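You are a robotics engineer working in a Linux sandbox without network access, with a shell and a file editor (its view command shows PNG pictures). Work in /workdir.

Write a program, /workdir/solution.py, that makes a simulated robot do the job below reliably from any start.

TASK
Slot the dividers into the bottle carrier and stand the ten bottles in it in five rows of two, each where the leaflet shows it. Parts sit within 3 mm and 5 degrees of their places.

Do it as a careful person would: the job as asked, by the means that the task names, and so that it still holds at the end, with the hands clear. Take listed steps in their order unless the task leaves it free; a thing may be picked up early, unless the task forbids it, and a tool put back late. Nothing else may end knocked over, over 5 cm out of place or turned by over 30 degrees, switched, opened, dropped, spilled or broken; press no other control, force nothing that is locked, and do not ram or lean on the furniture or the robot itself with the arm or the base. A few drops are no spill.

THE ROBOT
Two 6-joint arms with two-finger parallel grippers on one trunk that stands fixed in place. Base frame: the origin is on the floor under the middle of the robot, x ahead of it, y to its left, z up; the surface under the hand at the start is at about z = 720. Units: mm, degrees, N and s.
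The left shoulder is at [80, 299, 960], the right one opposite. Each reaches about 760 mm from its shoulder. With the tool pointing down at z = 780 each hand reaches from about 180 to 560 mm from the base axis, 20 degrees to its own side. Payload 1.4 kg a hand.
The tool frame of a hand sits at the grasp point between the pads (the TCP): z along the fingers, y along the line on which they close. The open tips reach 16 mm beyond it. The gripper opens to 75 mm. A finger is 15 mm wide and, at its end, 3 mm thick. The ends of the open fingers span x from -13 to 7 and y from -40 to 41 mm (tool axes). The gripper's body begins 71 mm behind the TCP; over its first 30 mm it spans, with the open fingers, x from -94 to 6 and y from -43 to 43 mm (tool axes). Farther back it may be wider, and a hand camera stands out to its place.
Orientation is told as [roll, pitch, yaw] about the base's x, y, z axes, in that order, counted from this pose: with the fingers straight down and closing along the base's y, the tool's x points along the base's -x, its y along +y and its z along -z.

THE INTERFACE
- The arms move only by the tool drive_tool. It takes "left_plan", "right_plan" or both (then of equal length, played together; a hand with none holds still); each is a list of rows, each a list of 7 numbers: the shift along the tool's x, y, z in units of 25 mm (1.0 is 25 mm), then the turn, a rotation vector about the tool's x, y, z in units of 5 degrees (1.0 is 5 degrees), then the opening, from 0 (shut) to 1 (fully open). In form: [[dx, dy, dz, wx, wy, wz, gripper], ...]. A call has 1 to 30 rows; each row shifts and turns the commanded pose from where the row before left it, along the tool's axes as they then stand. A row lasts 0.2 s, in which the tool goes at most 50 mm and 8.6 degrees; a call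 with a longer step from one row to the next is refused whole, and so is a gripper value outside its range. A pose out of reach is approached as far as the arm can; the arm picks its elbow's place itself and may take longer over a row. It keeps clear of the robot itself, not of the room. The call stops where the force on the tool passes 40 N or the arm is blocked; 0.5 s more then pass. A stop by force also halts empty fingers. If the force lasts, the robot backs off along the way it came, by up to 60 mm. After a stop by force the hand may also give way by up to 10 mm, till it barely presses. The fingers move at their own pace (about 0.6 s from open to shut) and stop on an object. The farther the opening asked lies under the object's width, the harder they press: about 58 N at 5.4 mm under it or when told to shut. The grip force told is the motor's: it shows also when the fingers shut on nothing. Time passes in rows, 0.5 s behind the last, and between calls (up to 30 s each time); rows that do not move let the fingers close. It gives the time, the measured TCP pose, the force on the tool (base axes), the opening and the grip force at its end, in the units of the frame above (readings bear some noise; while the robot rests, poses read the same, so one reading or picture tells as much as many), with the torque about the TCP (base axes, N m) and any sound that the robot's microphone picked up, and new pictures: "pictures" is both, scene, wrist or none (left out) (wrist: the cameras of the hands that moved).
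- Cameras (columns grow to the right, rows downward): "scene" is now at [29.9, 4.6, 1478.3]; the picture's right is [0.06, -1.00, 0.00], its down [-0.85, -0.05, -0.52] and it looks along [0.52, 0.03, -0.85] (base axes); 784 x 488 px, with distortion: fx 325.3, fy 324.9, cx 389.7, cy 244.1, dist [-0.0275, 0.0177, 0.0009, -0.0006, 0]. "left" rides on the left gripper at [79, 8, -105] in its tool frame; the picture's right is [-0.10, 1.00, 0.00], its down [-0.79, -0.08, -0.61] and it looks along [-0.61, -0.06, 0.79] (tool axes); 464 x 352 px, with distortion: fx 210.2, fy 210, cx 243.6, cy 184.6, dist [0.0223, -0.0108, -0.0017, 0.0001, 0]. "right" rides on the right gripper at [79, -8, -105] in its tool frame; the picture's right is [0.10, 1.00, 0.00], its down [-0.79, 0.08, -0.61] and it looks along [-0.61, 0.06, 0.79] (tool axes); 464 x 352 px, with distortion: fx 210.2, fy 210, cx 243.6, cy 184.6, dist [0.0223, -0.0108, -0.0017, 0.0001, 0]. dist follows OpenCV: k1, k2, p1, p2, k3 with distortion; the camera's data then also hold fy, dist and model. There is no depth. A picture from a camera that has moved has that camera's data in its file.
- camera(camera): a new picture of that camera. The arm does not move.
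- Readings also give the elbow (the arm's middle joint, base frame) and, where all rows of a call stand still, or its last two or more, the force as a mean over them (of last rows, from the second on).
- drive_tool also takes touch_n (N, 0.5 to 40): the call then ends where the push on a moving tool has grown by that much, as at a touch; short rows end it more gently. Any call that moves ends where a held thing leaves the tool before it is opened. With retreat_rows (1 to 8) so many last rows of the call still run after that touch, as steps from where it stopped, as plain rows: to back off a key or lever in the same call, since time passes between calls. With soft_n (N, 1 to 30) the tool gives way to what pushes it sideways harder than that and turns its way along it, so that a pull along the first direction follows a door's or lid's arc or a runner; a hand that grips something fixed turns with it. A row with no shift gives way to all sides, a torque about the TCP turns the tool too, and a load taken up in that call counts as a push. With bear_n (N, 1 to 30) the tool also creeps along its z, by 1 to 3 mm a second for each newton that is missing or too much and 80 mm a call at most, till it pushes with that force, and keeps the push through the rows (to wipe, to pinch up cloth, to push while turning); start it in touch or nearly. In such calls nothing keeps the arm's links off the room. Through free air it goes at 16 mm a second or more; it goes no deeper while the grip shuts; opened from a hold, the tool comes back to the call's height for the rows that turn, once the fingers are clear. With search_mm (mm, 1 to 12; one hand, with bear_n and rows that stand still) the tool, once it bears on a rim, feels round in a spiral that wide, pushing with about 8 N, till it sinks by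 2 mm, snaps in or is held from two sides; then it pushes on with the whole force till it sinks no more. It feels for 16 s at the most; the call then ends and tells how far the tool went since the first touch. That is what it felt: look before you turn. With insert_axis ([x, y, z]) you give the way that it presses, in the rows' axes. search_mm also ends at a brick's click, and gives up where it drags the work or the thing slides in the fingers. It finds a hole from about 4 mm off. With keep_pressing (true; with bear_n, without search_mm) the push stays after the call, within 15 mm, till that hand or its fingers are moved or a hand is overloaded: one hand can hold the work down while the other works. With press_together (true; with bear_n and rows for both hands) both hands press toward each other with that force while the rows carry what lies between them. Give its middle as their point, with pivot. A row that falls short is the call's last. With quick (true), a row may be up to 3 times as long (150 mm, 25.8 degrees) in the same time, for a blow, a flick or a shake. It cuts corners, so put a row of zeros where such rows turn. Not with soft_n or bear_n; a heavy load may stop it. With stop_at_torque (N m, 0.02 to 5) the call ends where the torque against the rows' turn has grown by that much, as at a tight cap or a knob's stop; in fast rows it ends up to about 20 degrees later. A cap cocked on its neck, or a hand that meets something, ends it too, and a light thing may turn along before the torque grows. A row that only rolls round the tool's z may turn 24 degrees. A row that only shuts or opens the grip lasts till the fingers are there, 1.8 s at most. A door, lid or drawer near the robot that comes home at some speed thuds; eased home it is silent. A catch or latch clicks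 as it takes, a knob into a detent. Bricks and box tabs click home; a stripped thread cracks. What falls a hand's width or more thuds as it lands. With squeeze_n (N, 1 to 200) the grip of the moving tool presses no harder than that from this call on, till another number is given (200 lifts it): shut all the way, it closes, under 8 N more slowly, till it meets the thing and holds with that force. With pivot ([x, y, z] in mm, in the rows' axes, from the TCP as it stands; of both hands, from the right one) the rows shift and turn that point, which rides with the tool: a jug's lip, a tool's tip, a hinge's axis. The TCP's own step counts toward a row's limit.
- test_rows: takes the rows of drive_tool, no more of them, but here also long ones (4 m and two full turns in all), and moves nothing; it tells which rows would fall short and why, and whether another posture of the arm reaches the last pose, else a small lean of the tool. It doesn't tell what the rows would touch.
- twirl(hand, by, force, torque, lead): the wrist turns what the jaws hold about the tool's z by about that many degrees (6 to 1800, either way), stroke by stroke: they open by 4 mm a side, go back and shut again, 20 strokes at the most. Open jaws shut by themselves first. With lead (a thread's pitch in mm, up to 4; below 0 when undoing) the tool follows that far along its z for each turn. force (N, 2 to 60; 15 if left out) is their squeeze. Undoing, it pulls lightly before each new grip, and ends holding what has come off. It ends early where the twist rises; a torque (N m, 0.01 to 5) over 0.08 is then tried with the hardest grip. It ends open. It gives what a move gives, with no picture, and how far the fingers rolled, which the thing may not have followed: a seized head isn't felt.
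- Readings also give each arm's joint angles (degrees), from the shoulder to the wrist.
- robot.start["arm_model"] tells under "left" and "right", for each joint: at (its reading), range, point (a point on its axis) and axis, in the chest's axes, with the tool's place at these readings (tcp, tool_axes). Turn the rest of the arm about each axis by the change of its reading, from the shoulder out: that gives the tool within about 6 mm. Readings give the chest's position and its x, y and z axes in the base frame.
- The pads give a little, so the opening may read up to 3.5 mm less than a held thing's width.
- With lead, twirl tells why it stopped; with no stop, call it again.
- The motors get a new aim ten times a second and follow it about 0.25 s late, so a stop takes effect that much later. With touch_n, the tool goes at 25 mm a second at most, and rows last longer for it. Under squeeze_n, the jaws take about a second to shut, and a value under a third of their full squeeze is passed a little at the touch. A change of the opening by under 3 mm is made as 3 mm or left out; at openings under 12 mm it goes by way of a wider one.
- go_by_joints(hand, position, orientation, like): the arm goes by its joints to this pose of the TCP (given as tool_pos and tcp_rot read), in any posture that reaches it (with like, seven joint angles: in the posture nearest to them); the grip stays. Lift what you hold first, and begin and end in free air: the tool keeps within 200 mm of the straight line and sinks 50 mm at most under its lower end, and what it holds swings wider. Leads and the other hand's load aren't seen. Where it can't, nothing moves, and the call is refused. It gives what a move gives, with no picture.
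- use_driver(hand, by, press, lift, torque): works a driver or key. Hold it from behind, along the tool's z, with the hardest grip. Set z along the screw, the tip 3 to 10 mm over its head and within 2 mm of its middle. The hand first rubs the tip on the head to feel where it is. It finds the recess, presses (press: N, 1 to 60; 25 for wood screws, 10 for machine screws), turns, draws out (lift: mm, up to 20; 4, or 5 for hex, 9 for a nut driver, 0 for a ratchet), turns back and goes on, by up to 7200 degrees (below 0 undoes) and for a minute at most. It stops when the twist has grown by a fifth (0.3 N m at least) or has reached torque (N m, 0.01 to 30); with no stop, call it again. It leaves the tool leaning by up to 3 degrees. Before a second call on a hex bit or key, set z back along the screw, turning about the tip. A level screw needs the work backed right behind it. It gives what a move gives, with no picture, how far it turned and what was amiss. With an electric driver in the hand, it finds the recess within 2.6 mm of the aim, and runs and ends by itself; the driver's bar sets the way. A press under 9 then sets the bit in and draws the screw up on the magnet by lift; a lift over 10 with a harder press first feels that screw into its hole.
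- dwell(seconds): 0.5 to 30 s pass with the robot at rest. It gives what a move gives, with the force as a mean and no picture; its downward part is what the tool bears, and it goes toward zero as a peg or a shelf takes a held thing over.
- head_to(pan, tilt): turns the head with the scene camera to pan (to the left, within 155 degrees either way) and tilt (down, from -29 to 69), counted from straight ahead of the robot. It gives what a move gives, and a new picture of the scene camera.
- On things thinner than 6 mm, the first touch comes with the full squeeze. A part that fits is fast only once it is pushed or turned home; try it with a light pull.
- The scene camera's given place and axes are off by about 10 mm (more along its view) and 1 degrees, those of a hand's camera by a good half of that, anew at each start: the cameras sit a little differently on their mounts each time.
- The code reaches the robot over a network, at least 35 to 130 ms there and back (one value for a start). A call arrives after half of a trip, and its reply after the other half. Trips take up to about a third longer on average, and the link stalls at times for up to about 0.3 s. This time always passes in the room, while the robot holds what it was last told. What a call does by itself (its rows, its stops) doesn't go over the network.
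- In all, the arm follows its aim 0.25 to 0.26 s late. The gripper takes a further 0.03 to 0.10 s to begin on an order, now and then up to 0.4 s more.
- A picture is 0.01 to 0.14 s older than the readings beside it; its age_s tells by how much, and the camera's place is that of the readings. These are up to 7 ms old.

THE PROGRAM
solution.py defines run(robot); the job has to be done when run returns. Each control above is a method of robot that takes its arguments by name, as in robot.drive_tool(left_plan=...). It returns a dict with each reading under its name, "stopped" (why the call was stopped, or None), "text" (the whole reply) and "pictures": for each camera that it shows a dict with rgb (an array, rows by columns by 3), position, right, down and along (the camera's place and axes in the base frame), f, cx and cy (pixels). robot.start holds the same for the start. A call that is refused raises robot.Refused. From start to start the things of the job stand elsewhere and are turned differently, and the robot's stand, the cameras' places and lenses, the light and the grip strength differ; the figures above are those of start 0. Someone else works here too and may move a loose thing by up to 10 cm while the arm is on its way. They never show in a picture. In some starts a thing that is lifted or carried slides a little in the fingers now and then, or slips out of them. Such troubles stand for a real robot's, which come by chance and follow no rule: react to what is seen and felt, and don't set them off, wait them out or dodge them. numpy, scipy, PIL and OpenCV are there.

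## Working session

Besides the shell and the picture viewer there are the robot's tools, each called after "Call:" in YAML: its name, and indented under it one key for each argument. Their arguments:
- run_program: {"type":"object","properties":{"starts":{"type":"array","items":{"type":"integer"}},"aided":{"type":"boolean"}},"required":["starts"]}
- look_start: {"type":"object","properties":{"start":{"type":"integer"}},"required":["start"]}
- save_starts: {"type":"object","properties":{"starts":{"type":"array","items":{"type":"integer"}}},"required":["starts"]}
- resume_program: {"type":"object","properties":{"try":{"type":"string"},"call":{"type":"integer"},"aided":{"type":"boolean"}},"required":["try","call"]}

Start 0 reads:
time_s: 0.0
left_tool_pos: [269.6, 291.6, 980.4]
left_tcp_rot: [0.7, -0.3, -0.4]
left_ft_force: [0.5, -0.1, 0.4]
left_moment: [0.03, -0.02, 0.02]
left_gripper_width: 75.1
left_gripper_force: 0.1
left_joint angles: [2.4, -4.2, 0.0, 108.5, 75.5, 90.7, 2.0]
left_elbow: [61.0, 300.0, 1222.8]
right_tool_pos: [311.5, -360.4, 955.7]
right_tcp_rot: [-0.2, 1.3, -0.8]
right_ft_force: [0.0, 0.8, 0.0]
right_moment: [-0.03, 0.01, -0.01]
right_gripper_width: 75.1
right_gripper_force: 0.1
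right_joint angles: [-11.4, 7.9, 0.0, 102.0, 71.4, 90.4, -10.6]
right_elbow: [115.1, -311.0, 1222.0]
chest position: [-0.2, -0.1, 959.9]
chest axes: [[1.0, 0.0, 0.0], [0.0, 1.0, 0.0], [0.0, 0.0, 1.0]]
head pan, tilt: [3.5, 58.6]
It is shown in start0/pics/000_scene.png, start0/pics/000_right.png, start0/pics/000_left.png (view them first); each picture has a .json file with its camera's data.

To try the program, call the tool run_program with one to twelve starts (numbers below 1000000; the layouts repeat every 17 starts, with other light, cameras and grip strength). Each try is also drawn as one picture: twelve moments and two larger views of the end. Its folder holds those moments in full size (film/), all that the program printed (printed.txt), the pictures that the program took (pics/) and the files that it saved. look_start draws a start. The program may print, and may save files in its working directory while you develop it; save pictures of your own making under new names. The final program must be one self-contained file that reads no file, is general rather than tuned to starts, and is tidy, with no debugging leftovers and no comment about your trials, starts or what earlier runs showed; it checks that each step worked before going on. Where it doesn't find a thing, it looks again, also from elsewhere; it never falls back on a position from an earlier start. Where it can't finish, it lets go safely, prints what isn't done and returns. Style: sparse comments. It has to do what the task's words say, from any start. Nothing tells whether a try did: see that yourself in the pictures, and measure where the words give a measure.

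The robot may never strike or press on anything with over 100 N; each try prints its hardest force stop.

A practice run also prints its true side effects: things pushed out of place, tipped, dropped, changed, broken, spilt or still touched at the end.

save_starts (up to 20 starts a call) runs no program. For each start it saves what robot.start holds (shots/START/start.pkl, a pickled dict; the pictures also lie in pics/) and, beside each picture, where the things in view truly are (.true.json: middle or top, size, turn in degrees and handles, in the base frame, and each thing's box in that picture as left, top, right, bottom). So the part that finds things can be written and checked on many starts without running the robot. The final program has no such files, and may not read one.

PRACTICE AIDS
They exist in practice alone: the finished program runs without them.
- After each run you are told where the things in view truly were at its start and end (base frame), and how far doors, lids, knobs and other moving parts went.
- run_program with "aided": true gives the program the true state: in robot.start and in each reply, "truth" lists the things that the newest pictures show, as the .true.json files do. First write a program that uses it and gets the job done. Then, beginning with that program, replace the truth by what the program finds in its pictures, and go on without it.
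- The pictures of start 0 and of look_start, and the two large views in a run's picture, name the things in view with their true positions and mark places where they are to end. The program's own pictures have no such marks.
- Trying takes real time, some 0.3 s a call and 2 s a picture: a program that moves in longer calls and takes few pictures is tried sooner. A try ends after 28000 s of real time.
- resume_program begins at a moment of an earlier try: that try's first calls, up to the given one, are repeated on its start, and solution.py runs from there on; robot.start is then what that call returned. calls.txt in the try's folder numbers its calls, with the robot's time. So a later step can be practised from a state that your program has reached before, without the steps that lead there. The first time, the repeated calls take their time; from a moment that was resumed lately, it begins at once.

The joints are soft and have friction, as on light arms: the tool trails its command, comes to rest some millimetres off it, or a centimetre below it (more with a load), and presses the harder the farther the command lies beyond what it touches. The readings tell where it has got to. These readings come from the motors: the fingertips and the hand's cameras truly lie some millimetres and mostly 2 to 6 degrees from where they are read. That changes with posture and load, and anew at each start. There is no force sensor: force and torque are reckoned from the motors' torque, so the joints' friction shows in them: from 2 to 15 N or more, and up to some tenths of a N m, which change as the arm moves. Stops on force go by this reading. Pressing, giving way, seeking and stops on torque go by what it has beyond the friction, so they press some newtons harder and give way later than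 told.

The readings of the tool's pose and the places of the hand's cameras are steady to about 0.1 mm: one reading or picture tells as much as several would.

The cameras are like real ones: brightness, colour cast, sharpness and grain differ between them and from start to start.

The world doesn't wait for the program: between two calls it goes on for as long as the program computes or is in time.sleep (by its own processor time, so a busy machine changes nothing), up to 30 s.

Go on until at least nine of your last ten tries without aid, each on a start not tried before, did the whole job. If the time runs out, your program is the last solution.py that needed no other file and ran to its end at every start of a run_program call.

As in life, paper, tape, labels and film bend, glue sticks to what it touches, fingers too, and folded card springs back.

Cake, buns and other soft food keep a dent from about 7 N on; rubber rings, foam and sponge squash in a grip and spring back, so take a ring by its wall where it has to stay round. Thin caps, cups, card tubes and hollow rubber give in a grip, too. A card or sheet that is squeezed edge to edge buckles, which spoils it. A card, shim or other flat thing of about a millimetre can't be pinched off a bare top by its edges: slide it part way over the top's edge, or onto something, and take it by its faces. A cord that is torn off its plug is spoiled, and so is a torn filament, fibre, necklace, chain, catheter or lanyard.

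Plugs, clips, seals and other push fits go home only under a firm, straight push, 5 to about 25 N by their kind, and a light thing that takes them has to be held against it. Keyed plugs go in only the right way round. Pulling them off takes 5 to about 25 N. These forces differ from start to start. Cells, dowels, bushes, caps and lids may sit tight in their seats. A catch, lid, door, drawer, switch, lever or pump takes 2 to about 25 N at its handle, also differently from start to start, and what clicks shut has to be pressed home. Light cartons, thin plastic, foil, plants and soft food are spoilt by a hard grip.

```bash
cd /workdir; ls -laR . | head -50; cat start0/pics/*.json; nproc; free -g; python3 -c "import cv2, scipy, numpy; print(cv2.__version__, scipy.__version__, numpy.__version__)"; python3 --version
```

```text
.:
total 16
drwxr-xr-x  4 agent agent 4096 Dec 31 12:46 .
drwxr-xr-x 22 root  root  4096 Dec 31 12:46 ..
drwxr-xr-x  2 agent agent 4096 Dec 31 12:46 pics
drwxr-xr-x  3 agent agent 4096 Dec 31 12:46 start0

./pics:
total 8
drwxr-xr-x 2 agent agent 4096 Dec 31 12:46 .
drwxr-xr-x 4 agent agent 4096 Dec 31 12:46 ..

./start0:
total 12
drwxr-xr-x 3 agent agent 4096 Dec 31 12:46 .
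drwxr-xr-x 4 agent agent 4096 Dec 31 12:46 ..
drwxr-xr-x 2 agent agent 4096 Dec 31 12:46 pics

./start0/pics:
total 1008
drwxr-xr-x 2 agent agent   4096 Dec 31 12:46 .
drwxr-xr-x 3 agent agent   4096 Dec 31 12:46 ..
-rw-r--r-- 1 agent agent    276 Jan  1  1970 000_left.json
-rw-r--r-- 1 agent agent 233033 Jan  1  1970 000_left.png
-rw-r--r-- 1 agent agent    277 Jan  1  1970 000_right.json
-rw-r--r-- 1 agent agent 248424 Jan  1  1970 000_right.png
-rw-r--r-- 1 agent agent    271 Jan  1  1970 000_scene.json
-rw-r--r-- 1 agent agent 525764 Jan  1  1970 000_scene.png
{"position": [189.8, 298.9, 1085.4], "right": [0.1056, 0.9943, 0.0121], "down": [0.7832, -0.0906, 0.6152], "along": [0.6129, -0.0555, -0.7882], "f": 210.2, "cx": 243.6, "cy": 184.6, "fy": 210.0, "dist": [0.0223, -0.0108, -0.0017, 0.0001, 0], "model": "radial", "age_s": 0.029}{"position": [233.7, -367.0, 1061.9], "right": [-0.0814, 0.9967, -0.0005], "down": [0.8022, 0.0658, 0.5935], "along": [0.5915, 0.0479, -0.8049], "f": 210.2, "cx": 243.6, "cy": 184.6, "fy": 210.0, "dist": [0.0223, -0.0108, -0.0017, 0.0001, 0], "model": "radial", "age_s": 0.048}{"position": [29.9, 4.6, 1478.3], "right": [0.0609, -0.9981, 0.0], "down": [-0.8522, -0.052, -0.5206], "along": [0.5196, 0.0317, -0.8538], "f": 325.3, "cx": 389.7, "cy": 244.1, "fy": 324.9, "dist": [-0.0275, 0.0177, 0.0009, -0.0006, 0], "model": "radial", "age_s": 0.014}2
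               total        used        free      shared  buff/cache   available
Mem:               3           0           3           0           0           3
Swap:              0           0           0
4.12.0 1.16.1 2.3.5
Python 3.13.15
```

View /workdir/start0/pics/000_scene.png

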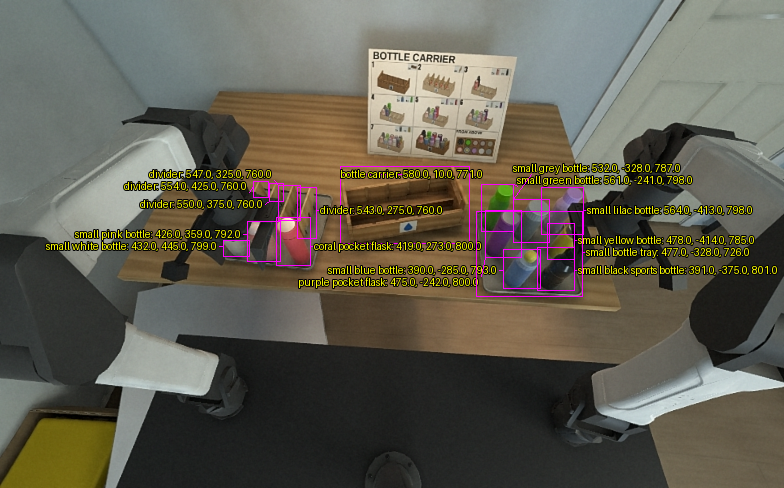

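View /workdir/start0/pics/000_right.png

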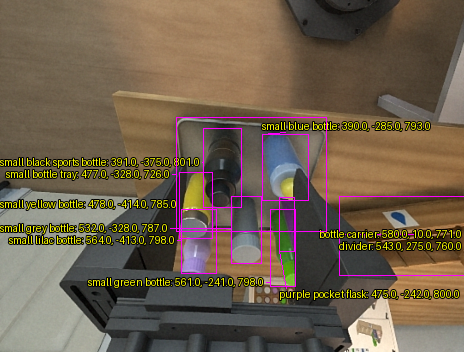

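View /workdir/start0/pics/000_left.png

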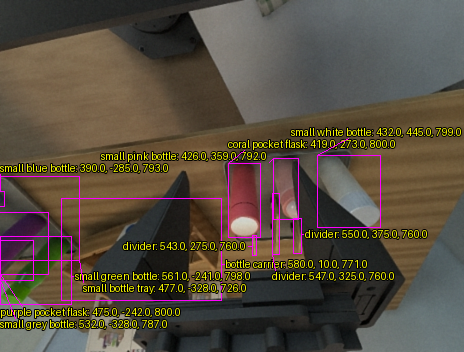

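Call:
save_starts:
  starts: [0,1,2,3,4,5,6,7,8,9,10,11,12,13,14,15,16]

```text
shots/0: start.pkl, pics/000_scene.true.json, pics/000_right.true.json, pics/000_left.true.json
shots/1: start.pkl, pics/000_scene.true.json, pics/000_right.true.json, pics/000_left.true.json
shots/2: start.pkl, pics/000_scene.true.json, pics/000_right.true.json, pics/000_left.true.json
shots/3: start.pkl, pics/000_scene.true.json, pics/000_right.true.json, pics/000_left.true.json
shots/4: start.pkl, pics/000_scene.true.json, pics/000_right.true.json, pics/000_left.true.json
shots/5: start.pkl, pics/000_scene.true.json, pics/000_right.true.json, pics/000_left.true.json
shots/6: start.pkl, pics/000_scene.true.json, pics/000_right.true.json, pics/000_left.true.json
shots/7: start.pkl, pics/000_scene.true.json, pics/000_right.true.json, pics/000_left.true.json
shots/8: start.pkl, pics/000_scene.true.json, pics/000_right.true.json, pics/000_left.true.json
shots/9: start.pkl, pics/000_scene.true.json, pics/000_right.true.json, pics/000_left.true.json
shots/10: start.pkl, pics/000_scene.true.json, pics/000_right.true.json, pics/000_left.true.json
shots/11: start.pkl, pics/000_scene.true.json, pics/000_right.true.json, pics/000_left.true.json
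shots/12: start.pkl, pics/000_scene.true.json, pics/000_right.true.json, pics/000_left.true.json
shots/13: start.pkl, pics/000_scene.true.json, pics/000_right.true.json, pics/000_left.true.json
shots/14: start.pkl, pics/000_scene.true.json, pics/000_right.true.json, pics/000_left.true.json
shots/15: start.pkl, pics/000_scene.true.json, pics/000_right.true.json, pics/000_left.true.json
shots/16: start.pkl, pics/000_scene.true.json, pics/000_right.true.json, pics/000_left.true.json
```

```bash
cd /workdir; ls -R shots | head -30; cat shots/0/pics/*scene*.true.json
```

```text
shots:
0
1
10
11
12
13
14
15
16
2
3
4
5
6
7
8
9

shots/0:
pics
start.pkl

shots/0/pics:
000_left.json
000_left.png
000_left.true.json
000_right.json
000_right.png
000_right.true.json
{"time_s": 0.0, "things": [{"name": "bottle carrier", "centre": [580.0, 10.0, 771.0], "size": [320.0, 140.0, 102.0], "yaw": -75.0, "tilt": 0, "foot_top_z": [720.0, 822.0], "box": [340, 166, 469, 243]}, {"name": "divider", "centre": [554.0, 425.0, 760.0], "size": [5.0, 127.0, 72.0], "yaw": -94.0, "tilt": 0, "foot_top_z": [724.0, 796.0], "box": [253, 181, 268, 197]}, {"name": "divider", "centre": [550.0, 375.0, 760.0], "size": [5.0, 127.0, 72.0], "yaw": -94.0, "tilt": 0, "foot_top_z": [724.0, 796.0], "box": [269, 183, 283, 201]}, {"name": "divider", "centre": [547.0, 325.0, 760.0], "size": [5.0, 127.0, 72.0], "yaw": -94.0, "tilt": 0, "foot_top_z": [724.0, 796.0], "box": [278, 185, 300, 220]}, {"name": "divider", "centre": [543.0, 275.0, 760.0], "size": [5.0, 127.0, 72.0], "yaw": -94.0, "tilt": 0, "foot_top_z": [724.0, 796.0], "box": [297, 187, 316, 238]}, {"name": "small black sports bottle", "centre": [391.0, -375.0, 801.0], "size": [52.0, 52.0, 155.0], "yaw": 1.0, "tilt": 0, "foot_top_z": [724.0, 879.0], "box": [537, 247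, 574, 290]}, {"name": "small pink bottle", "centre": [426.0, 359.0, 792.0], "size": [52.0, 52.0, 136.0], "yaw": 33.0, "tilt": 0, "foot_top_z": [724.0, 860.0], "box": [247, 221, 280, 261]}, {"name": "small green bottle", "centre": [561.0, -241.0, 798.0], "size": [51.0, 51.0, 149.0], "yaw": 75.0, "tilt": 0, "foot_top_z": [724.0, 873.0], "box": [481, 184, 513, 231]}, {"name": "small blue bottle", "centre": [390.0, -285.0, 793.0], "size": [50.0, 50.0, 139.0], "yaw": 112.0, "tilt": 0, "foot_top_z": [724.0, 863.0], "box": [503, 249, 540, 288]}, {"name": "coral pocket flask", "centre": [419.0, 273.0, 800.0], "size": [47.0, 47.0, 152.0], "yaw": 144.0, "tilt": 0, "foot_top_z": [724.0, 876.0], "box": [276, 217, 310, 265]}, {"name": "small lilac bottle", "centre": [564.0, -413.0, 798.0], "size": [51.0, 51.0, 149.0], "yaw": -174.0, "tilt": 0, "foot_top_z": [724.0, 873.0], "box": [541, 187, 583, 234]}, {"name": "purple pocket flask", "centre": [475.0, -242.0, 800.0], "size": [47.0, 47.0, 152.0], "yaw": -137.0, "tilt": 0, "foot_top_z": [724.0, 876.0], "box": [485, 210, 521, 257]}, {"name": "small white bottle", "centre": [432.0, 445.0, 799.0], "size": [49.0, 49.0, 150.0], "yaw": -105.0, "tilt": 0, "foot_top_z": [724.0, 874.0], "box": [223, 240, 249, 256]}, {"name": "small yellow bottle", "centre": [478.0, -414.0, 785.0], "size": [50.0, 50.0, 122.0], "yaw": -63.0, "tilt": 0, "foot_top_z": [724.0, 846.0], "box": [547, 223, 574, 259]}, {"name": "small grey bottle", "centre": [532.0, -328.0, 787.0], "size": [51.0, 51.0, 126.0], "yaw": -26.0, "tilt": 0, "foot_top_z": [724.0, 850.0], "box": [513, 199, 549, 242]}, {"name": "small bottle tray", "centre": [477.0, -328.0, 726.0], "size": [250.0, 250.0, 12.0], "yaw": -89.0, "tilt": 0, "foot_top_z": [720.0, 732.0], "box": [476, 211, 582, 296]}]}
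```

```bash
cd /workdir; cat > show.py <<'E'
import json,pickle,sys
import numpy as np
for s in range(17):
    d={}
    th=[]
    for c in ['scene','left','right']:
        for t in json.load(open(f'shots/{s}/pics/000_{c}.true.json'))['things']:
            k=(t['name'],tuple(t['centre']))
            if k not in d: d[k]=t
    print('start',s)
    for k,t in sorted(d.items()):
        print('  ',t['name'],t['centre'],t['size'],t['yaw'],t['foot_top_z'], {a:b for a,b in t.items() if a not in('name','centre','size','yaw','foot_top_z','box','tilt')})
E
python3 show.py | head -150; python3 -c "
import pickle
d=pickle.load(open('shots/0/start.pkl','rb'))
for k,v in d.items():
    if k!='pictures': print(k,':',v)
print({k:{a:(b if a!='rgb' else b.shape) for a,b in v.items()} for k,v in d['pictures'].items()})
"
```

```text
start 0
   bottle carrier [580.0, 10.0, 771.0] [320.0, 140.0, 102.0] -75.0 [720.0, 822.0] {}
   coral pocket flask [419.0, 273.0, 800.0] [47.0, 47.0, 152.0] 144.0 [724.0, 876.0] {}
   divider [543.0, 275.0, 760.0] [5.0, 127.0, 72.0] -94.0 [724.0, 796.0] {}
   divider [547.0, 325.0, 760.0] [5.0, 127.0, 72.0] -94.0 [724.0, 796.0] {}
   divider [550.0, 375.0, 760.0] [5.0, 127.0, 72.0] -94.0 [724.0, 796.0] {}
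   divider [554.0, 425.0, 760.0] [5.0, 127.0, 72.0] -94.0 [724.0, 796.0] {}
   purple pocket flask [475.0, -242.0, 800.0] [47.0, 47.0, 152.0] -137.0 [724.0, 876.0] {}
   small black sports bottle [391.0, -375.0, 801.0] [52.0, 52.0, 155.0] 1.0 [724.0, 879.0] {}
   small blue bottle [390.0, -285.0, 793.0] [50.0, 50.0, 139.0] 112.0 [724.0, 863.0] {}
   small bottle tray [477.0, -328.0, 726.0] [250.0, 250.0, 12.0] -89.0 [720.0, 732.0] {}
   small green bottle [561.0, -241.0, 798.0] [51.0, 51.0, 149.0] 75.0 [724.0, 873.0] {}
   small grey bottle [532.0, -328.0, 787.0] [51.0, 51.0, 126.0] -26.0 [724.0, 850.0] {}
   small lilac bottle [564.0, -413.0, 798.0] [51.0, 51.0, 149.0] -174.0 [724.0, 873.0] {}
   small pink bottle [426.0, 359.0, 792.0] [52.0, 52.0, 136.0] 33.0 [724.0, 860.0] {}
   small white bottle [432.0, 445.0, 799.0] [49.0, 49.0, 150.0] -105.0 [724.0, 874.0] {}
   small yellow bottle [478.0, -414.0, 785.0] [50.0, 50.0, 122.0] -63.0 [724.0, 846.0] {}
start 1
   bottle carrier [559.0, -4.0, 771.0] [320.0, 140.0, 102.0] -92.0 [720.0, 822.0] {}
   coral pocket flask [438.0, 223.0, 800.0] [47.0, 47.0, 152.0] 147.0 [724.0, 876.0] {}
   divider [561.0, 231.0, 760.0] [5.0, 127.0, 72.0] -91.0 [724.0, 796.0] {}
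   divider [562.0, 281.0, 760.0] [5.0, 127.0, 72.0] -91.0 [724.0, 796.0] {}
   divider [564.0, 331.0, 760.0] [5.0, 127.0, 72.0] -91.0 [724.0, 796.0] {}
   divider [565.0, 381.0, 760.0] [5.0, 127.0, 72.0] -91.0 [724.0, 796.0] {}
   purple pocket flask [482.0, -248.0, 800.0] [47.0, 47.0, 152.0] -139.0 [724.0, 876.0] {}
   small black sports bottle [394.0, -378.0, 801.0] [52.0, 52.0, 155.0] -1.0 [724.0, 879.0] {}
   small blue bottle [395.0, -288.0, 793.0] [50.0, 50.0, 139.0] 110.0 [724.0, 863.0] {}
   small bottle tray [481.0, -334.0, 726.0] [250.0, 250.0, 12.0] -91.0 [720.0, 732.0] {}
   small green bottle [568.0, -250.0, 798.0] [51.0, 51.0, 149.0] 73.0 [724.0, 873.0] {}
   small grey bottle [536.0, -335.0, 787.0] [51.0, 51.0, 126.0] -28.0 [724.0, 850.0] {}
   small lilac bottle [565.0, -422.0, 798.0] [51.0, 51.0, 149.0] -176.0 [724.0, 873.0] {}
   small pink bottle [440.0, 309.0, 792.0] [52.0, 52.0, 136.0] 36.0 [724.0, 860.0] {}
   small white bottle [442.0, 395.0, 799.0] [49.0, 49.0, 150.0] -102.0 [724.0, 874.0] {}
   small yellow bottle [479.0, -420.0, 785.0] [50.0, 50.0, 122.0] -65.0 [724.0, 846.0] {}
start 2
   bottle carrier [549.0, -10.0, 771.0] [320.0, 140.0, 102.0] -99.0 [720.0, 822.0] {}
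   coral pocket flask [437.0, 242.0, 800.0] [47.0, 47.0, 152.0] 152.0 [724.0, 876.0] {}
   divider [547.0, 412.0, 760.0] [5.0, 127.0, 72.0] -86.0 [724.0, 796.0] {}
   divider [551.0, 362.0, 760.0] [5.0, 127.0, 72.0] -86.0 [724.0, 796.0] {}
   divider [555.0, 312.0, 760.0] [5.0, 127.0, 72.0] -86.0 [724.0, 796.0] {}
   divider [559.0, 262.0, 760.0] [5.0, 127.0, 72.0] -86.0 [724.0, 796.0] {}
   purple pocket flask [485.0, -251.0, 800.0] [47.0, 47.0, 152.0] -138.0 [724.0, 876.0] {}
   small black sports bottle [398.0, -381.0, 801.0] [52.0, 52.0, 155.0] 0.0 [724.0, 879.0] {}
   small blue bottle [399.0, -291.0, 793.0] [50.0, 50.0, 139.0] 111.0 [724.0, 863.0] {}
   small bottle tray [485.0, -337.0, 726.0] [250.0, 250.0, 12.0] -90.0 [720.0, 732.0] {}
   small green bottle [571.0, -251.0, 798.0] [51.0, 51.0, 149.0] 74.0 [724.0, 873.0] {}
   small grey bottle [540.0, -337.0, 787.0] [51.0, 51.0, 126.0] -27.0 [724.0, 850.0] {}
   small lilac bottle [570.0, -423.0, 798.0] [51.0, 51.0, 149.0] -175.0 [724.0, 873.0] {}
   small pink bottle [430.0, 328.0, 792.0] [52.0, 52.0, 136.0] 41.0 [724.0, 860.0] {}
   small white bottle [424.0, 414.0, 799.0] [49.0, 49.0, 150.0] -97.0 [724.0, 874.0] {}
   small yellow bottle [484.0, -423.0, 785.0] [50.0, 50.0, 122.0] -64.0 [724.0, 846.0] {}
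start 3
   bottle carrier [573.0, -6.0, 771.0] [320.0, 140.0, 102.0] -94.0 [720.0, 822.0] {}
   coral pocket flask [391.0, 237.0, 800.0] [47.0, 47.0, 152.0] 147.0 [724.0, 876.0] {}
   divider [514.0, 245.0, 760.0] [5.0, 127.0, 72.0] -91.0 [724.0, 796.0] {}
   divider [515.0, 295.0, 760.0] [5.0, 127.0, 72.0] -91.0 [724.0, 796.0] {}
   divider [517.0, 345.0, 760.0] [5.0, 127.0, 72.0] -91.0 [724.0, 796.0] {}
   divider [518.0, 395.0, 760.0] [5.0, 127.0, 72.0] -91.0 [724.0, 796.0] {}
   purple pocket flask [485.0, -268.0, 800.0] [47.0, 47.0, 152.0] -138.0 [724.0, 876.0] {}
   small black sports bottle [399.0, -399.0, 801.0] [52.0, 52.0, 155.0] 0.0 [724.0, 879.0] {}
   small blue bottle [399.0, -309.0, 793.0] [50.0, 50.0, 139.0] 111.0 [724.0, 863.0] {}
   small bottle tray [485.0, -354.0, 726.0] [250.0, 250.0, 12.0] -90.0 [720.0, 732.0] {}
   small green bottle [571.0, -268.0, 798.0] [51.0, 51.0, 149.0] 74.0 [724.0, 873.0] {}
   small grey bottle [540.0, -354.0, 787.0] [51.0, 51.0, 126.0] -27.0 [724.0, 850.0] {}
   small lilac bottle [571.0, -440.0, 798.0] [51.0, 51.0, 149.0] -175.0 [724.0, 873.0] {}
   small pink bottle [393.0, 323.0, 792.0] [52.0, 52.0, 136.0] 36.0 [724.0, 860.0] {}
   small white bottle [395.0, 409.0, 799.0] [49.0, 49.0, 150.0] -102.0 [724.0, 874.0] {}
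   small yellow bottle [485.0, -440.0, 785.0] [50.0, 50.0, 122.0] -64.0 [724.0, 846.0] {}
start 4
   bottle carrier [530.0, 9.0, 771.0] [320.0, 140.0, 102.0] -97.0 [720.0, 822.0] {}
   coral pocket flask [415.0, 244.0, 800.0] [47.0, 47.0, 152.0] 146.0 [724.0, 876.0] {}
   divider [538.0, 252.0, 760.0] [5.0, 127.0, 72.0] -92.0 [724.0, 796.0] {}
   divider [539.0, 302.0, 760.0] [5.0, 127.0, 72.0] -92.0 [724.0, 796.0] {}
   divider [541.0, 352.0, 760.0] [5.0, 127.0, 72.0] -92.0 [724.0, 796.0] {}
   divider [542.0, 402.0, 760.0] [5.0, 127.0, 72.0] -92.0 [724.0, 796.0] {}
   purple pocket flask [481.0, -216.0, 800.0] [47.0, 47.0, 152.0] -137.0 [724.0, 876.0] {}
   small black sports bottle [396.0, -347.0, 801.0] [52.0, 52.0, 155.0] 1.0 [724.0, 879.0] {}
   small blue bottle [395.0, -257.0, 793.0] [50.0, 50.0, 139.0] 112.0 [724.0, 863.0] {}
   small bottle tray [482.0, -302.0, 726.0] [250.0, 250.0, 12.0] -89.0 [720.0, 732.0] {}
   small green bottle [567.0, -215.0, 798.0] [51.0, 51.0, 149.0] 75.0 [724.0, 873.0] {}
   small grey bottle [537.0, -301.0, 787.0] [51.0, 51.0, 126.0] -26.0 [724.0, 850.0] {}
   small lilac bottle [569.0, -387.0, 798.0] [51.0, 51.0, 149.0] -174.0 [724.0, 873.0] {}
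   small pink bottle [417.0, 330.0, 792.0] [52.0, 52.0, 136.0] 35.0 [724.0, 860.0] {}
   small white bottle [419.0, 416.0, 799.0] [49.0, 49.0, 150.0] -103.0 [724.0, 874.0] {}
   small yellow bottle [483.0, -388.0, 785.0] [50.0, 50.0, 122.0] -63.0 [724.0, 846.0] {}
start 5
   bottle carrier [575.0, -2.0, 771.0] [320.0, 140.0, 102.0] -94.0 [720.0, 822.0] {}
   coral pocket flask [427.0, 227.0, 800.0] [47.0, 47.0, 152.0] 154.0 [724.0, 876.0] {}
   divider [533.0, 400.0, 760.0] [5.0, 127.0, 72.0] -84.0 [724.0, 796.0] {}
   divider [538.0, 350.0, 760.0] [5.0, 127.0, 72.0] -84.0 [724.0, 796.0] {}
   divider [543.0, 300.0, 760.0] [5.0, 127.0, 72.0] -84.0 [724.0, 796.0] {}
   divider [548.0, 250.0, 760.0] [5.0, 127.0, 72.0] -84.0 [724.0, 796.0] {}
   purple pocket flask [485.0, -229.0, 800.0] [47.0, 47.0, 152.0] -138.0 [724.0, 876.0] {}
   small black sports bottle [399.0, -360.0, 801.0] [52.0, 52.0, 155.0] 0.0 [724.0, 879.0] {}
   small blue bottle [399.0, -270.0, 793.0] [50.0, 50.0, 139.0] 111.0 [724.0, 863.0] {}
   small bottle tray [485.0, -315.0, 726.0] [250.0, 250.0, 12.0] -90.0 [720.0, 732.0] {}
   small green bottle [571.0, -229.0, 798.0] [51.0, 51.0, 149.0] 74.0 [724.0, 873.0] {}
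   small grey bottle [540.0, -315.0, 787.0] [51.0, 51.0, 126.0] -27.0 [724.0, 850.0] {}
   small lilac bottle [571.0, -401.0, 798.0] [51.0, 51.0, 149.0] -175.0 [724.0, 873.0] {}
   small pink bottle [418.0, 313.0, 792.0] [52.0, 52.0, 136.0] 43.0 [724.0, 860.0] {}
   small white bottle [410.0, 398.0, 799.0] [49.0, 49.0, 150.0] -95.0 [724.0, 874.0] {}
   small yellow bottle [485.0, -401.0, 785.0] [50.0, 50.0, 122.0] -64.0 [724.0, 846.0] {}
start 6
   bottle carrier [574.0, -21.0, 771.0] [320.0, 140.0, 102.0] -104.0 [720.0, 822.0] {}
   coral pocket flask [425.0, 263.0, 800.0] [47.0, 47.0, 152.0] 138.0 [724.0, 876.0] {}
   divider [548.0, 253.0, 760.0] [5.0, 127.0, 72.0] -100.0 [724.0, 796.0] {}
   divider [556.0, 302.0, 760.0] [5.0, 127.0, 72.0] -100.0 [724.0, 796.0] {}
   divider [564.0, 352.0, 760.0] [5.0, 127.0, 72.0] -100.0 [724.0, 796.0] {}
   divider [573.0, 401.0, 760.0] [5.0, 127.0, 72.0] -100.0 [724.0, 796.0] {}
   purple pocket flask [480.0, -267.0, 800.0] [47.0, 47.0, 152.0] -140.0 [724.0, 876.0] {}
   small black sports bottle [391.0, -396.0, 801.0] [52.0, 52.0, 155.0] -2.0 [724.0, 879.0] {}
   small blue bottle [393.0, -306.0, 793.0] [50.0, 50.0, 139.0] 109.0 [724.0, 863.0] {}
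   small bottle tray [478.0, -353.0, 726.0] [250.0, 250.0, 12.0] -92.0 [720.0, 732.0] {}
   small green bottle [566.0, -269.0, 798.0] [51.0, 51.0, 149.0] 72.0 [724.0, 873.0] {}
   small grey bottle [533.0, -354.0, 787.0] [51.0, 51.0, 126.0] -29.0 [724.0, 850.0] {}
   small lilac bottle [562.0, -441.0, 798.0] [51.0, 51.0, 149.0] -177.0 [724.0, 873.0] {}
   small pink bottle [439.0, 347.0, 792.0] [52.0, 52.0, 136.0] 27.0 [724.0, 860.0] {}
   small white bottle [453.0, 432.0, 799.0] [49.0, 49.0, 150.0] -111.0 [724.0, 874.0] {}
   small yellow bottle [476.0, -439.0, 785.0] [50.0, 50.0, 122.0] -66.0 [724.0, 846.0] {}
start 7
   bottle carrier [562.0, 6.0, 771.0] [320.0, 140.0, 102.0] -90.0 [720.0, 822.0] {}
   coral pocket flask [437.0, 224.0, 800.0] [47.0, 47.0, 152.0] 151.0 [724.0, 876.0] {}
   divider [552.0, 391.0, 760.0] [5.0, 127.0, 72.0] -87.0 [724.0, 796.0] {}
   divider [554.0, 341.0, 760.0] [5.0, 127.0, 72.0] -87.0 [724.0, 796.0] {}
   divider [557.0, 291.0, 760.0] [5.0, 127.0, 72.0] -87.0 [724.0, 796.0] {}
   divider [559.0, 241.0, 760.0] [5.0, 127.0, 72.0] -87.0 [724.0, 796.0] {}
   divider tray [521.0, 314.0, 732.0] [250.0, 250.0, 24.0] -87.0 [720.0, 744.0] {}
   purple pocket flask [486.0, -216.0, 800.0] [47.0, 47.0, 152.0] -139.0 [724.0, 876.0] {}
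   small black sports bottle [398.0, -346.0, 801.0] [52.0, 52.0, 155.0] -1.0 [724.0, 879.0] {}
   small blue bottle [399.0, -256.0, 793.0] [50.0, 50.0, 139.0] 110.0 [724.0, 863.0] {}
   small green bottle [572.0, -217.0, 798.0] [51.0, 51.0, 149.0] 73.0 [724.0, 873.0] {}
   small grey bottle [540.0, -303.0, 787.0] [51.0, 51.0, 126.0] -28.0 [724.0, 850.0] {}
   small lilac bottle [569.0, -389.0, 798.0] [51.0, 51.0, 149.0] -176.0 [724.0, 873.0] {}
   small pink bottle [433.0, 310.0, 792.0] [52.0, 52.0, 136.0] 40.0 [724.0, 860.0] {}
   small white bottle [429.0, 396.0, 799.0] [49.0, 49.0, 150.0] -98.0 [724.0, 874.0] {}
   small yellow bottle [483.0, -388.0, 785.0] [50.0, 50.0, 122.0] -65.0 [724.0, 846.0] {}
start 8
   bottle carrier [569.0, 17.0, 771.0] [320.0, 140.0, 102.0] -80.0 [720.0, 822.0] {}
   coral pocket flask [450.0, 261.0, 800.0] [47.0, 47.0, 152.0] 159.0 [724.0, 876.0] {}
   divider [538.0, 443.0, 760.0] [5.0, 127.0, 72.0] -79.0 [724.0, 796.0] {}
   divider [548.0, 394.0, 760.0] [5.0, 127.0, 72.0] -79.0 [724.0, 796.0] {}
   divider [558.0, 345.0, 760.0] [5.0, 127.0, 72.0] -79.0 [724.0, 796.0] {}
   divider [568.0, 296.0, 760.0] [5.0, 127.0, 72.0] -79.0 [724.0, 796.0] {}
   purple pocket flask [474.0, -265.0, 800.0] [47.0, 47.0, 152.0] -135.0 [724.0, 876.0] {}
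   small black sports bottle [395.0, -400.0, 801.0] [52.0, 52.0, 155.0] 3.0 [724.0, 879.0] {}
   small blue bottle [390.0, -310.0, 793.0] [50.0, 50.0, 139.0] 114.0 [724.0, 863.0] {}
   small bottle tray [479.0, -351.0, 726.0] [250.0, 250.0, 12.0] -87.0 [720.0, 732.0] {}
   small green bottle [560.0, -260.0, 798.0] [51.0, 51.0, 149.0] 77.0 [724.0, 873.0] {}
   small grey bottle [534.0, -348.0, 787.0] [51.0, 51.0, 126.0] -24.0 [724.0, 850.0] {}
   small lilac bottle [569.0, -432.0, 798.0] [51.0, 51.0, 149.0] -172.0 [724.0, 873.0] {}
stopped : None
text : time_s: 0.0
left_tool_pos: [269.6, 291.6, 980.4]
left_tcp_rot: [0.7, -0.3, -0.4]
left_ft_force: [0.5, -0.1, 0.4]
left_moment: [0.03, -0.02, 0.02]
left_gripper_width: 75.1
left_gripper_force: 0.1
left_joint angles: [2.4, -4.2, 0.0, 108.5, 75.5, 90.7, 2.0]
left_elbow: [61.0, 300.0, 1222.8]
right_tool_pos: [311.5, -360.4, 955.7]
right_tcp_rot: [-0.2, 1.3, -0.8]
right_ft_force: [0.0, 0.8, 0.0]
right_moment: [-0.03, 0.01, -0.01]
right_gripper_width: 75.1
right_gripper_force: 0.1
right_joint angles: [-11.4, 7.9, 0.0, 102.0, 71.4, 90.4, -10.6]
right_elbow: [115.1, -311.0, 1222.0]
chest position: [-0.2, -0.1, 959.9]
chest axes: [[1.0, 0.0, 0.0], [0.0, 1.0, 0.0], [0.0, 0.0, 1.0]]
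head pan, tilt: [3.5, 58.6]
time_s : 0.0
left_tool_pos : [269.6, 291.6, 980.4]
left_tcp_rot : [0.7, -0.3, -0.4]
left_ft_force : [0.5, -0.1, 0.4]
left_moment : [0.03, -0.02, 0.02]
left_gripper_width : 75.1
left_gripper_force : 0.1
left_joint angles : [2.4, -4.2, 0.0, 108.5, 75.5, 90.7, 2.0]
left_elbow : [61.0, 300.0, 1222.8]
right_tool_pos : [311.5, -360.4, 955.7]
right_tcp_rot : [-0.2, 1.3, -0.8]
right_ft_force : [0.0, 0.8, 0.0]
right_moment : [-0.03, 0.01, -0.01]
right_gripper_width : 75.1
right_gripper_force : 0.1
right_joint angles : [-11.4, 7.9, 0.0, 102.0, 71.4, 90.4, -10.6]
right_elbow : [115.1, -311.0, 1222.0]
chest position : [-0.2, -0.1, 959.9]
chest axes : [[1.0, 0.0, 0.0], [0.0, 1.0, 0.0], [0.0, 0.0, 1.0]]
head pan, tilt : [3.5, 58.6]
arm_model : {'left': {'at': [2.41, -4.22, 0.0, 108.53, 75.45, 90.69, 2.05], 'range': [[-148.0, 173.0], [-88.0, 118.0], [0.0, 0.0], [2.0, 175.0], [-88.0, 88.0], [2.0, 178.0], [-118.0, 118.0]], 'point': [[60.0, 300.0, -40.9], [80.0, 299.1, 0.0], [80.0, 299.1, 0.0], [60.6, 300.0, 263.3], [312.6, 289.3, 260.9], [352.4, 287.7, 187.0], [313.1, 289.8, 151.6]], 'axis': [[0.0, 0.0, -1.0], [0.0421, 0.9991, 0.0], [0.0, 0.0, 0.0], [0.0421, 0.9991, 0.0], [0.0421, 0.9991, 0.0], [0.9991, -0.0421, 0.0041], [-0.0046, -0.0118, 0.9999]], 'slides': [False, False, False, False, False, False, False], 'tcp': [269.7, 291.6, 20.4], 'tool_axes': [[-1.0, 0.0064, -0.0046], [0.0063, 0.9999, 0.0118], [0.0046, 0.0118, -0.9999]]}, 'right': {'at': [-11.44, 7.88, 0.0, 101.95, 71.43, 90.41, -10.61], 'range': [[-148.0, 173.0], [-88.0, 118.0], [0.0, 0.0], [2.0, 175.0], [-88.0, 88.0], [2.0, 178.0], [-118.0, 118.0]], 'point': [[60.0, -300.0, -40.9], [79.6, -303.9, 0.0], [79.6, -303.9, 0.0], [115.1, -311.1, 261.5], [360.9, -360.9, 234.8], [398.0, -368.4, 160.0], [358.5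, -360.7, 125.5]], 'axis': [[0.0, 0.0, 1.0], [0.1984, 0.9801, 0.0], [0.0, 0.0, 0.0], [0.1984, 0.9801, 0.0], [0.1984, 0.9801, 0.0], [-0.9799, 0.1984, 0.0221], [-0.0231, -0.0026, -0.9997]], 'slides': [False, False, False, False, False, False, False], 'tcp': [311.5, -360.4, -4.4], 'tool_axes': [[-0.9996, 0.0146, 0.0231], [0.0145, 0.9999, -0.0029], [-0.0231, -0.0026, -0.9997]]}}
{'scene': {'position': array([  29.9,    4.6, 1478.3]), 'right': array([ 0.0609, -0.9981,  0.    ]), 'down': array([-0.8522, -0.052 , -0.5206]), 'along': array([ 0.5196,  0.0317, -0.8538]), 'f': 325.3, 'cx': 389.7, 'cy': 244.1, 'fy': 324.9, 'dist': array([-0.0275,  0.0177,  0.0009, -0.0006,  0.    ]), 'model': 'radial', 'age_s': 0.014, 'rgb': (488, 784, 3)}, 'right': {'position': array([ 233.7, -367. , 1061.9]), 'right': array([-8.140e-02,  9.967e-01, -5.000e-04]), 'down': array([0.8022, 0.0658, 0.5935]), 'along': array([ 0.5915,  0.0479, -0.8049]), 'f': 210.2, 'cx': 243.6, 'cy': 184.6, 'fy': 210.0, 'dist': array([ 0.0223, -0.0108, -0.0017,  0.0001,  0.    ]), 'model': 'radial', 'age_s': 0.048, 'rgb': (352, 464, 3)}, 'left': {'position': array([ 189.8,  298.9, 1085.4]), 'right': array([0.1056, 0.9943, 0.0121]), 'down': array([ 0.7832, -0.0906,  0.6152]), 'along': array([ 0.6129, -0.0555, -0.7882]), 'f': 210.2, 'cx': 243.6, 'cy': 184.6, 'fy': 210.0, 'dist': array([ 0.0223, -0.0108, -0.0017,  0.0001,  0.    ]), 'model': 'radial', 'age_s': 0.029, 'rgb': (352, 464, 3)}}
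```

```bash
cd /workdir; mkdir -p v; python3 -c "
import pickle,cv2,numpy as np
ims=[pickle.load(open(f'shots/{s}/start.pkl','rb'))['pictures']['scene']['rgb'][:,:,::-1] for s in range(17)]
cv2.imwrite('v/s0.png',cv2.resize(ims[0][30:320,190:620],None,fx=4,fy=4,interpolation=cv2.INTER_CUBIC))
c=[i[0:340,80:720] for i in ims]
cv2.imwrite('v/a.png',np.vstack([np.hstack(c[i:i+3]) for i in (0,3,6)]))
c.append(c[0]*0)
cv2.imwrite('v/b.png',np.vstack([np.hstack(c[i:i+3]) for i in (9,12,15)]))
"
```

```text
(no output)
```

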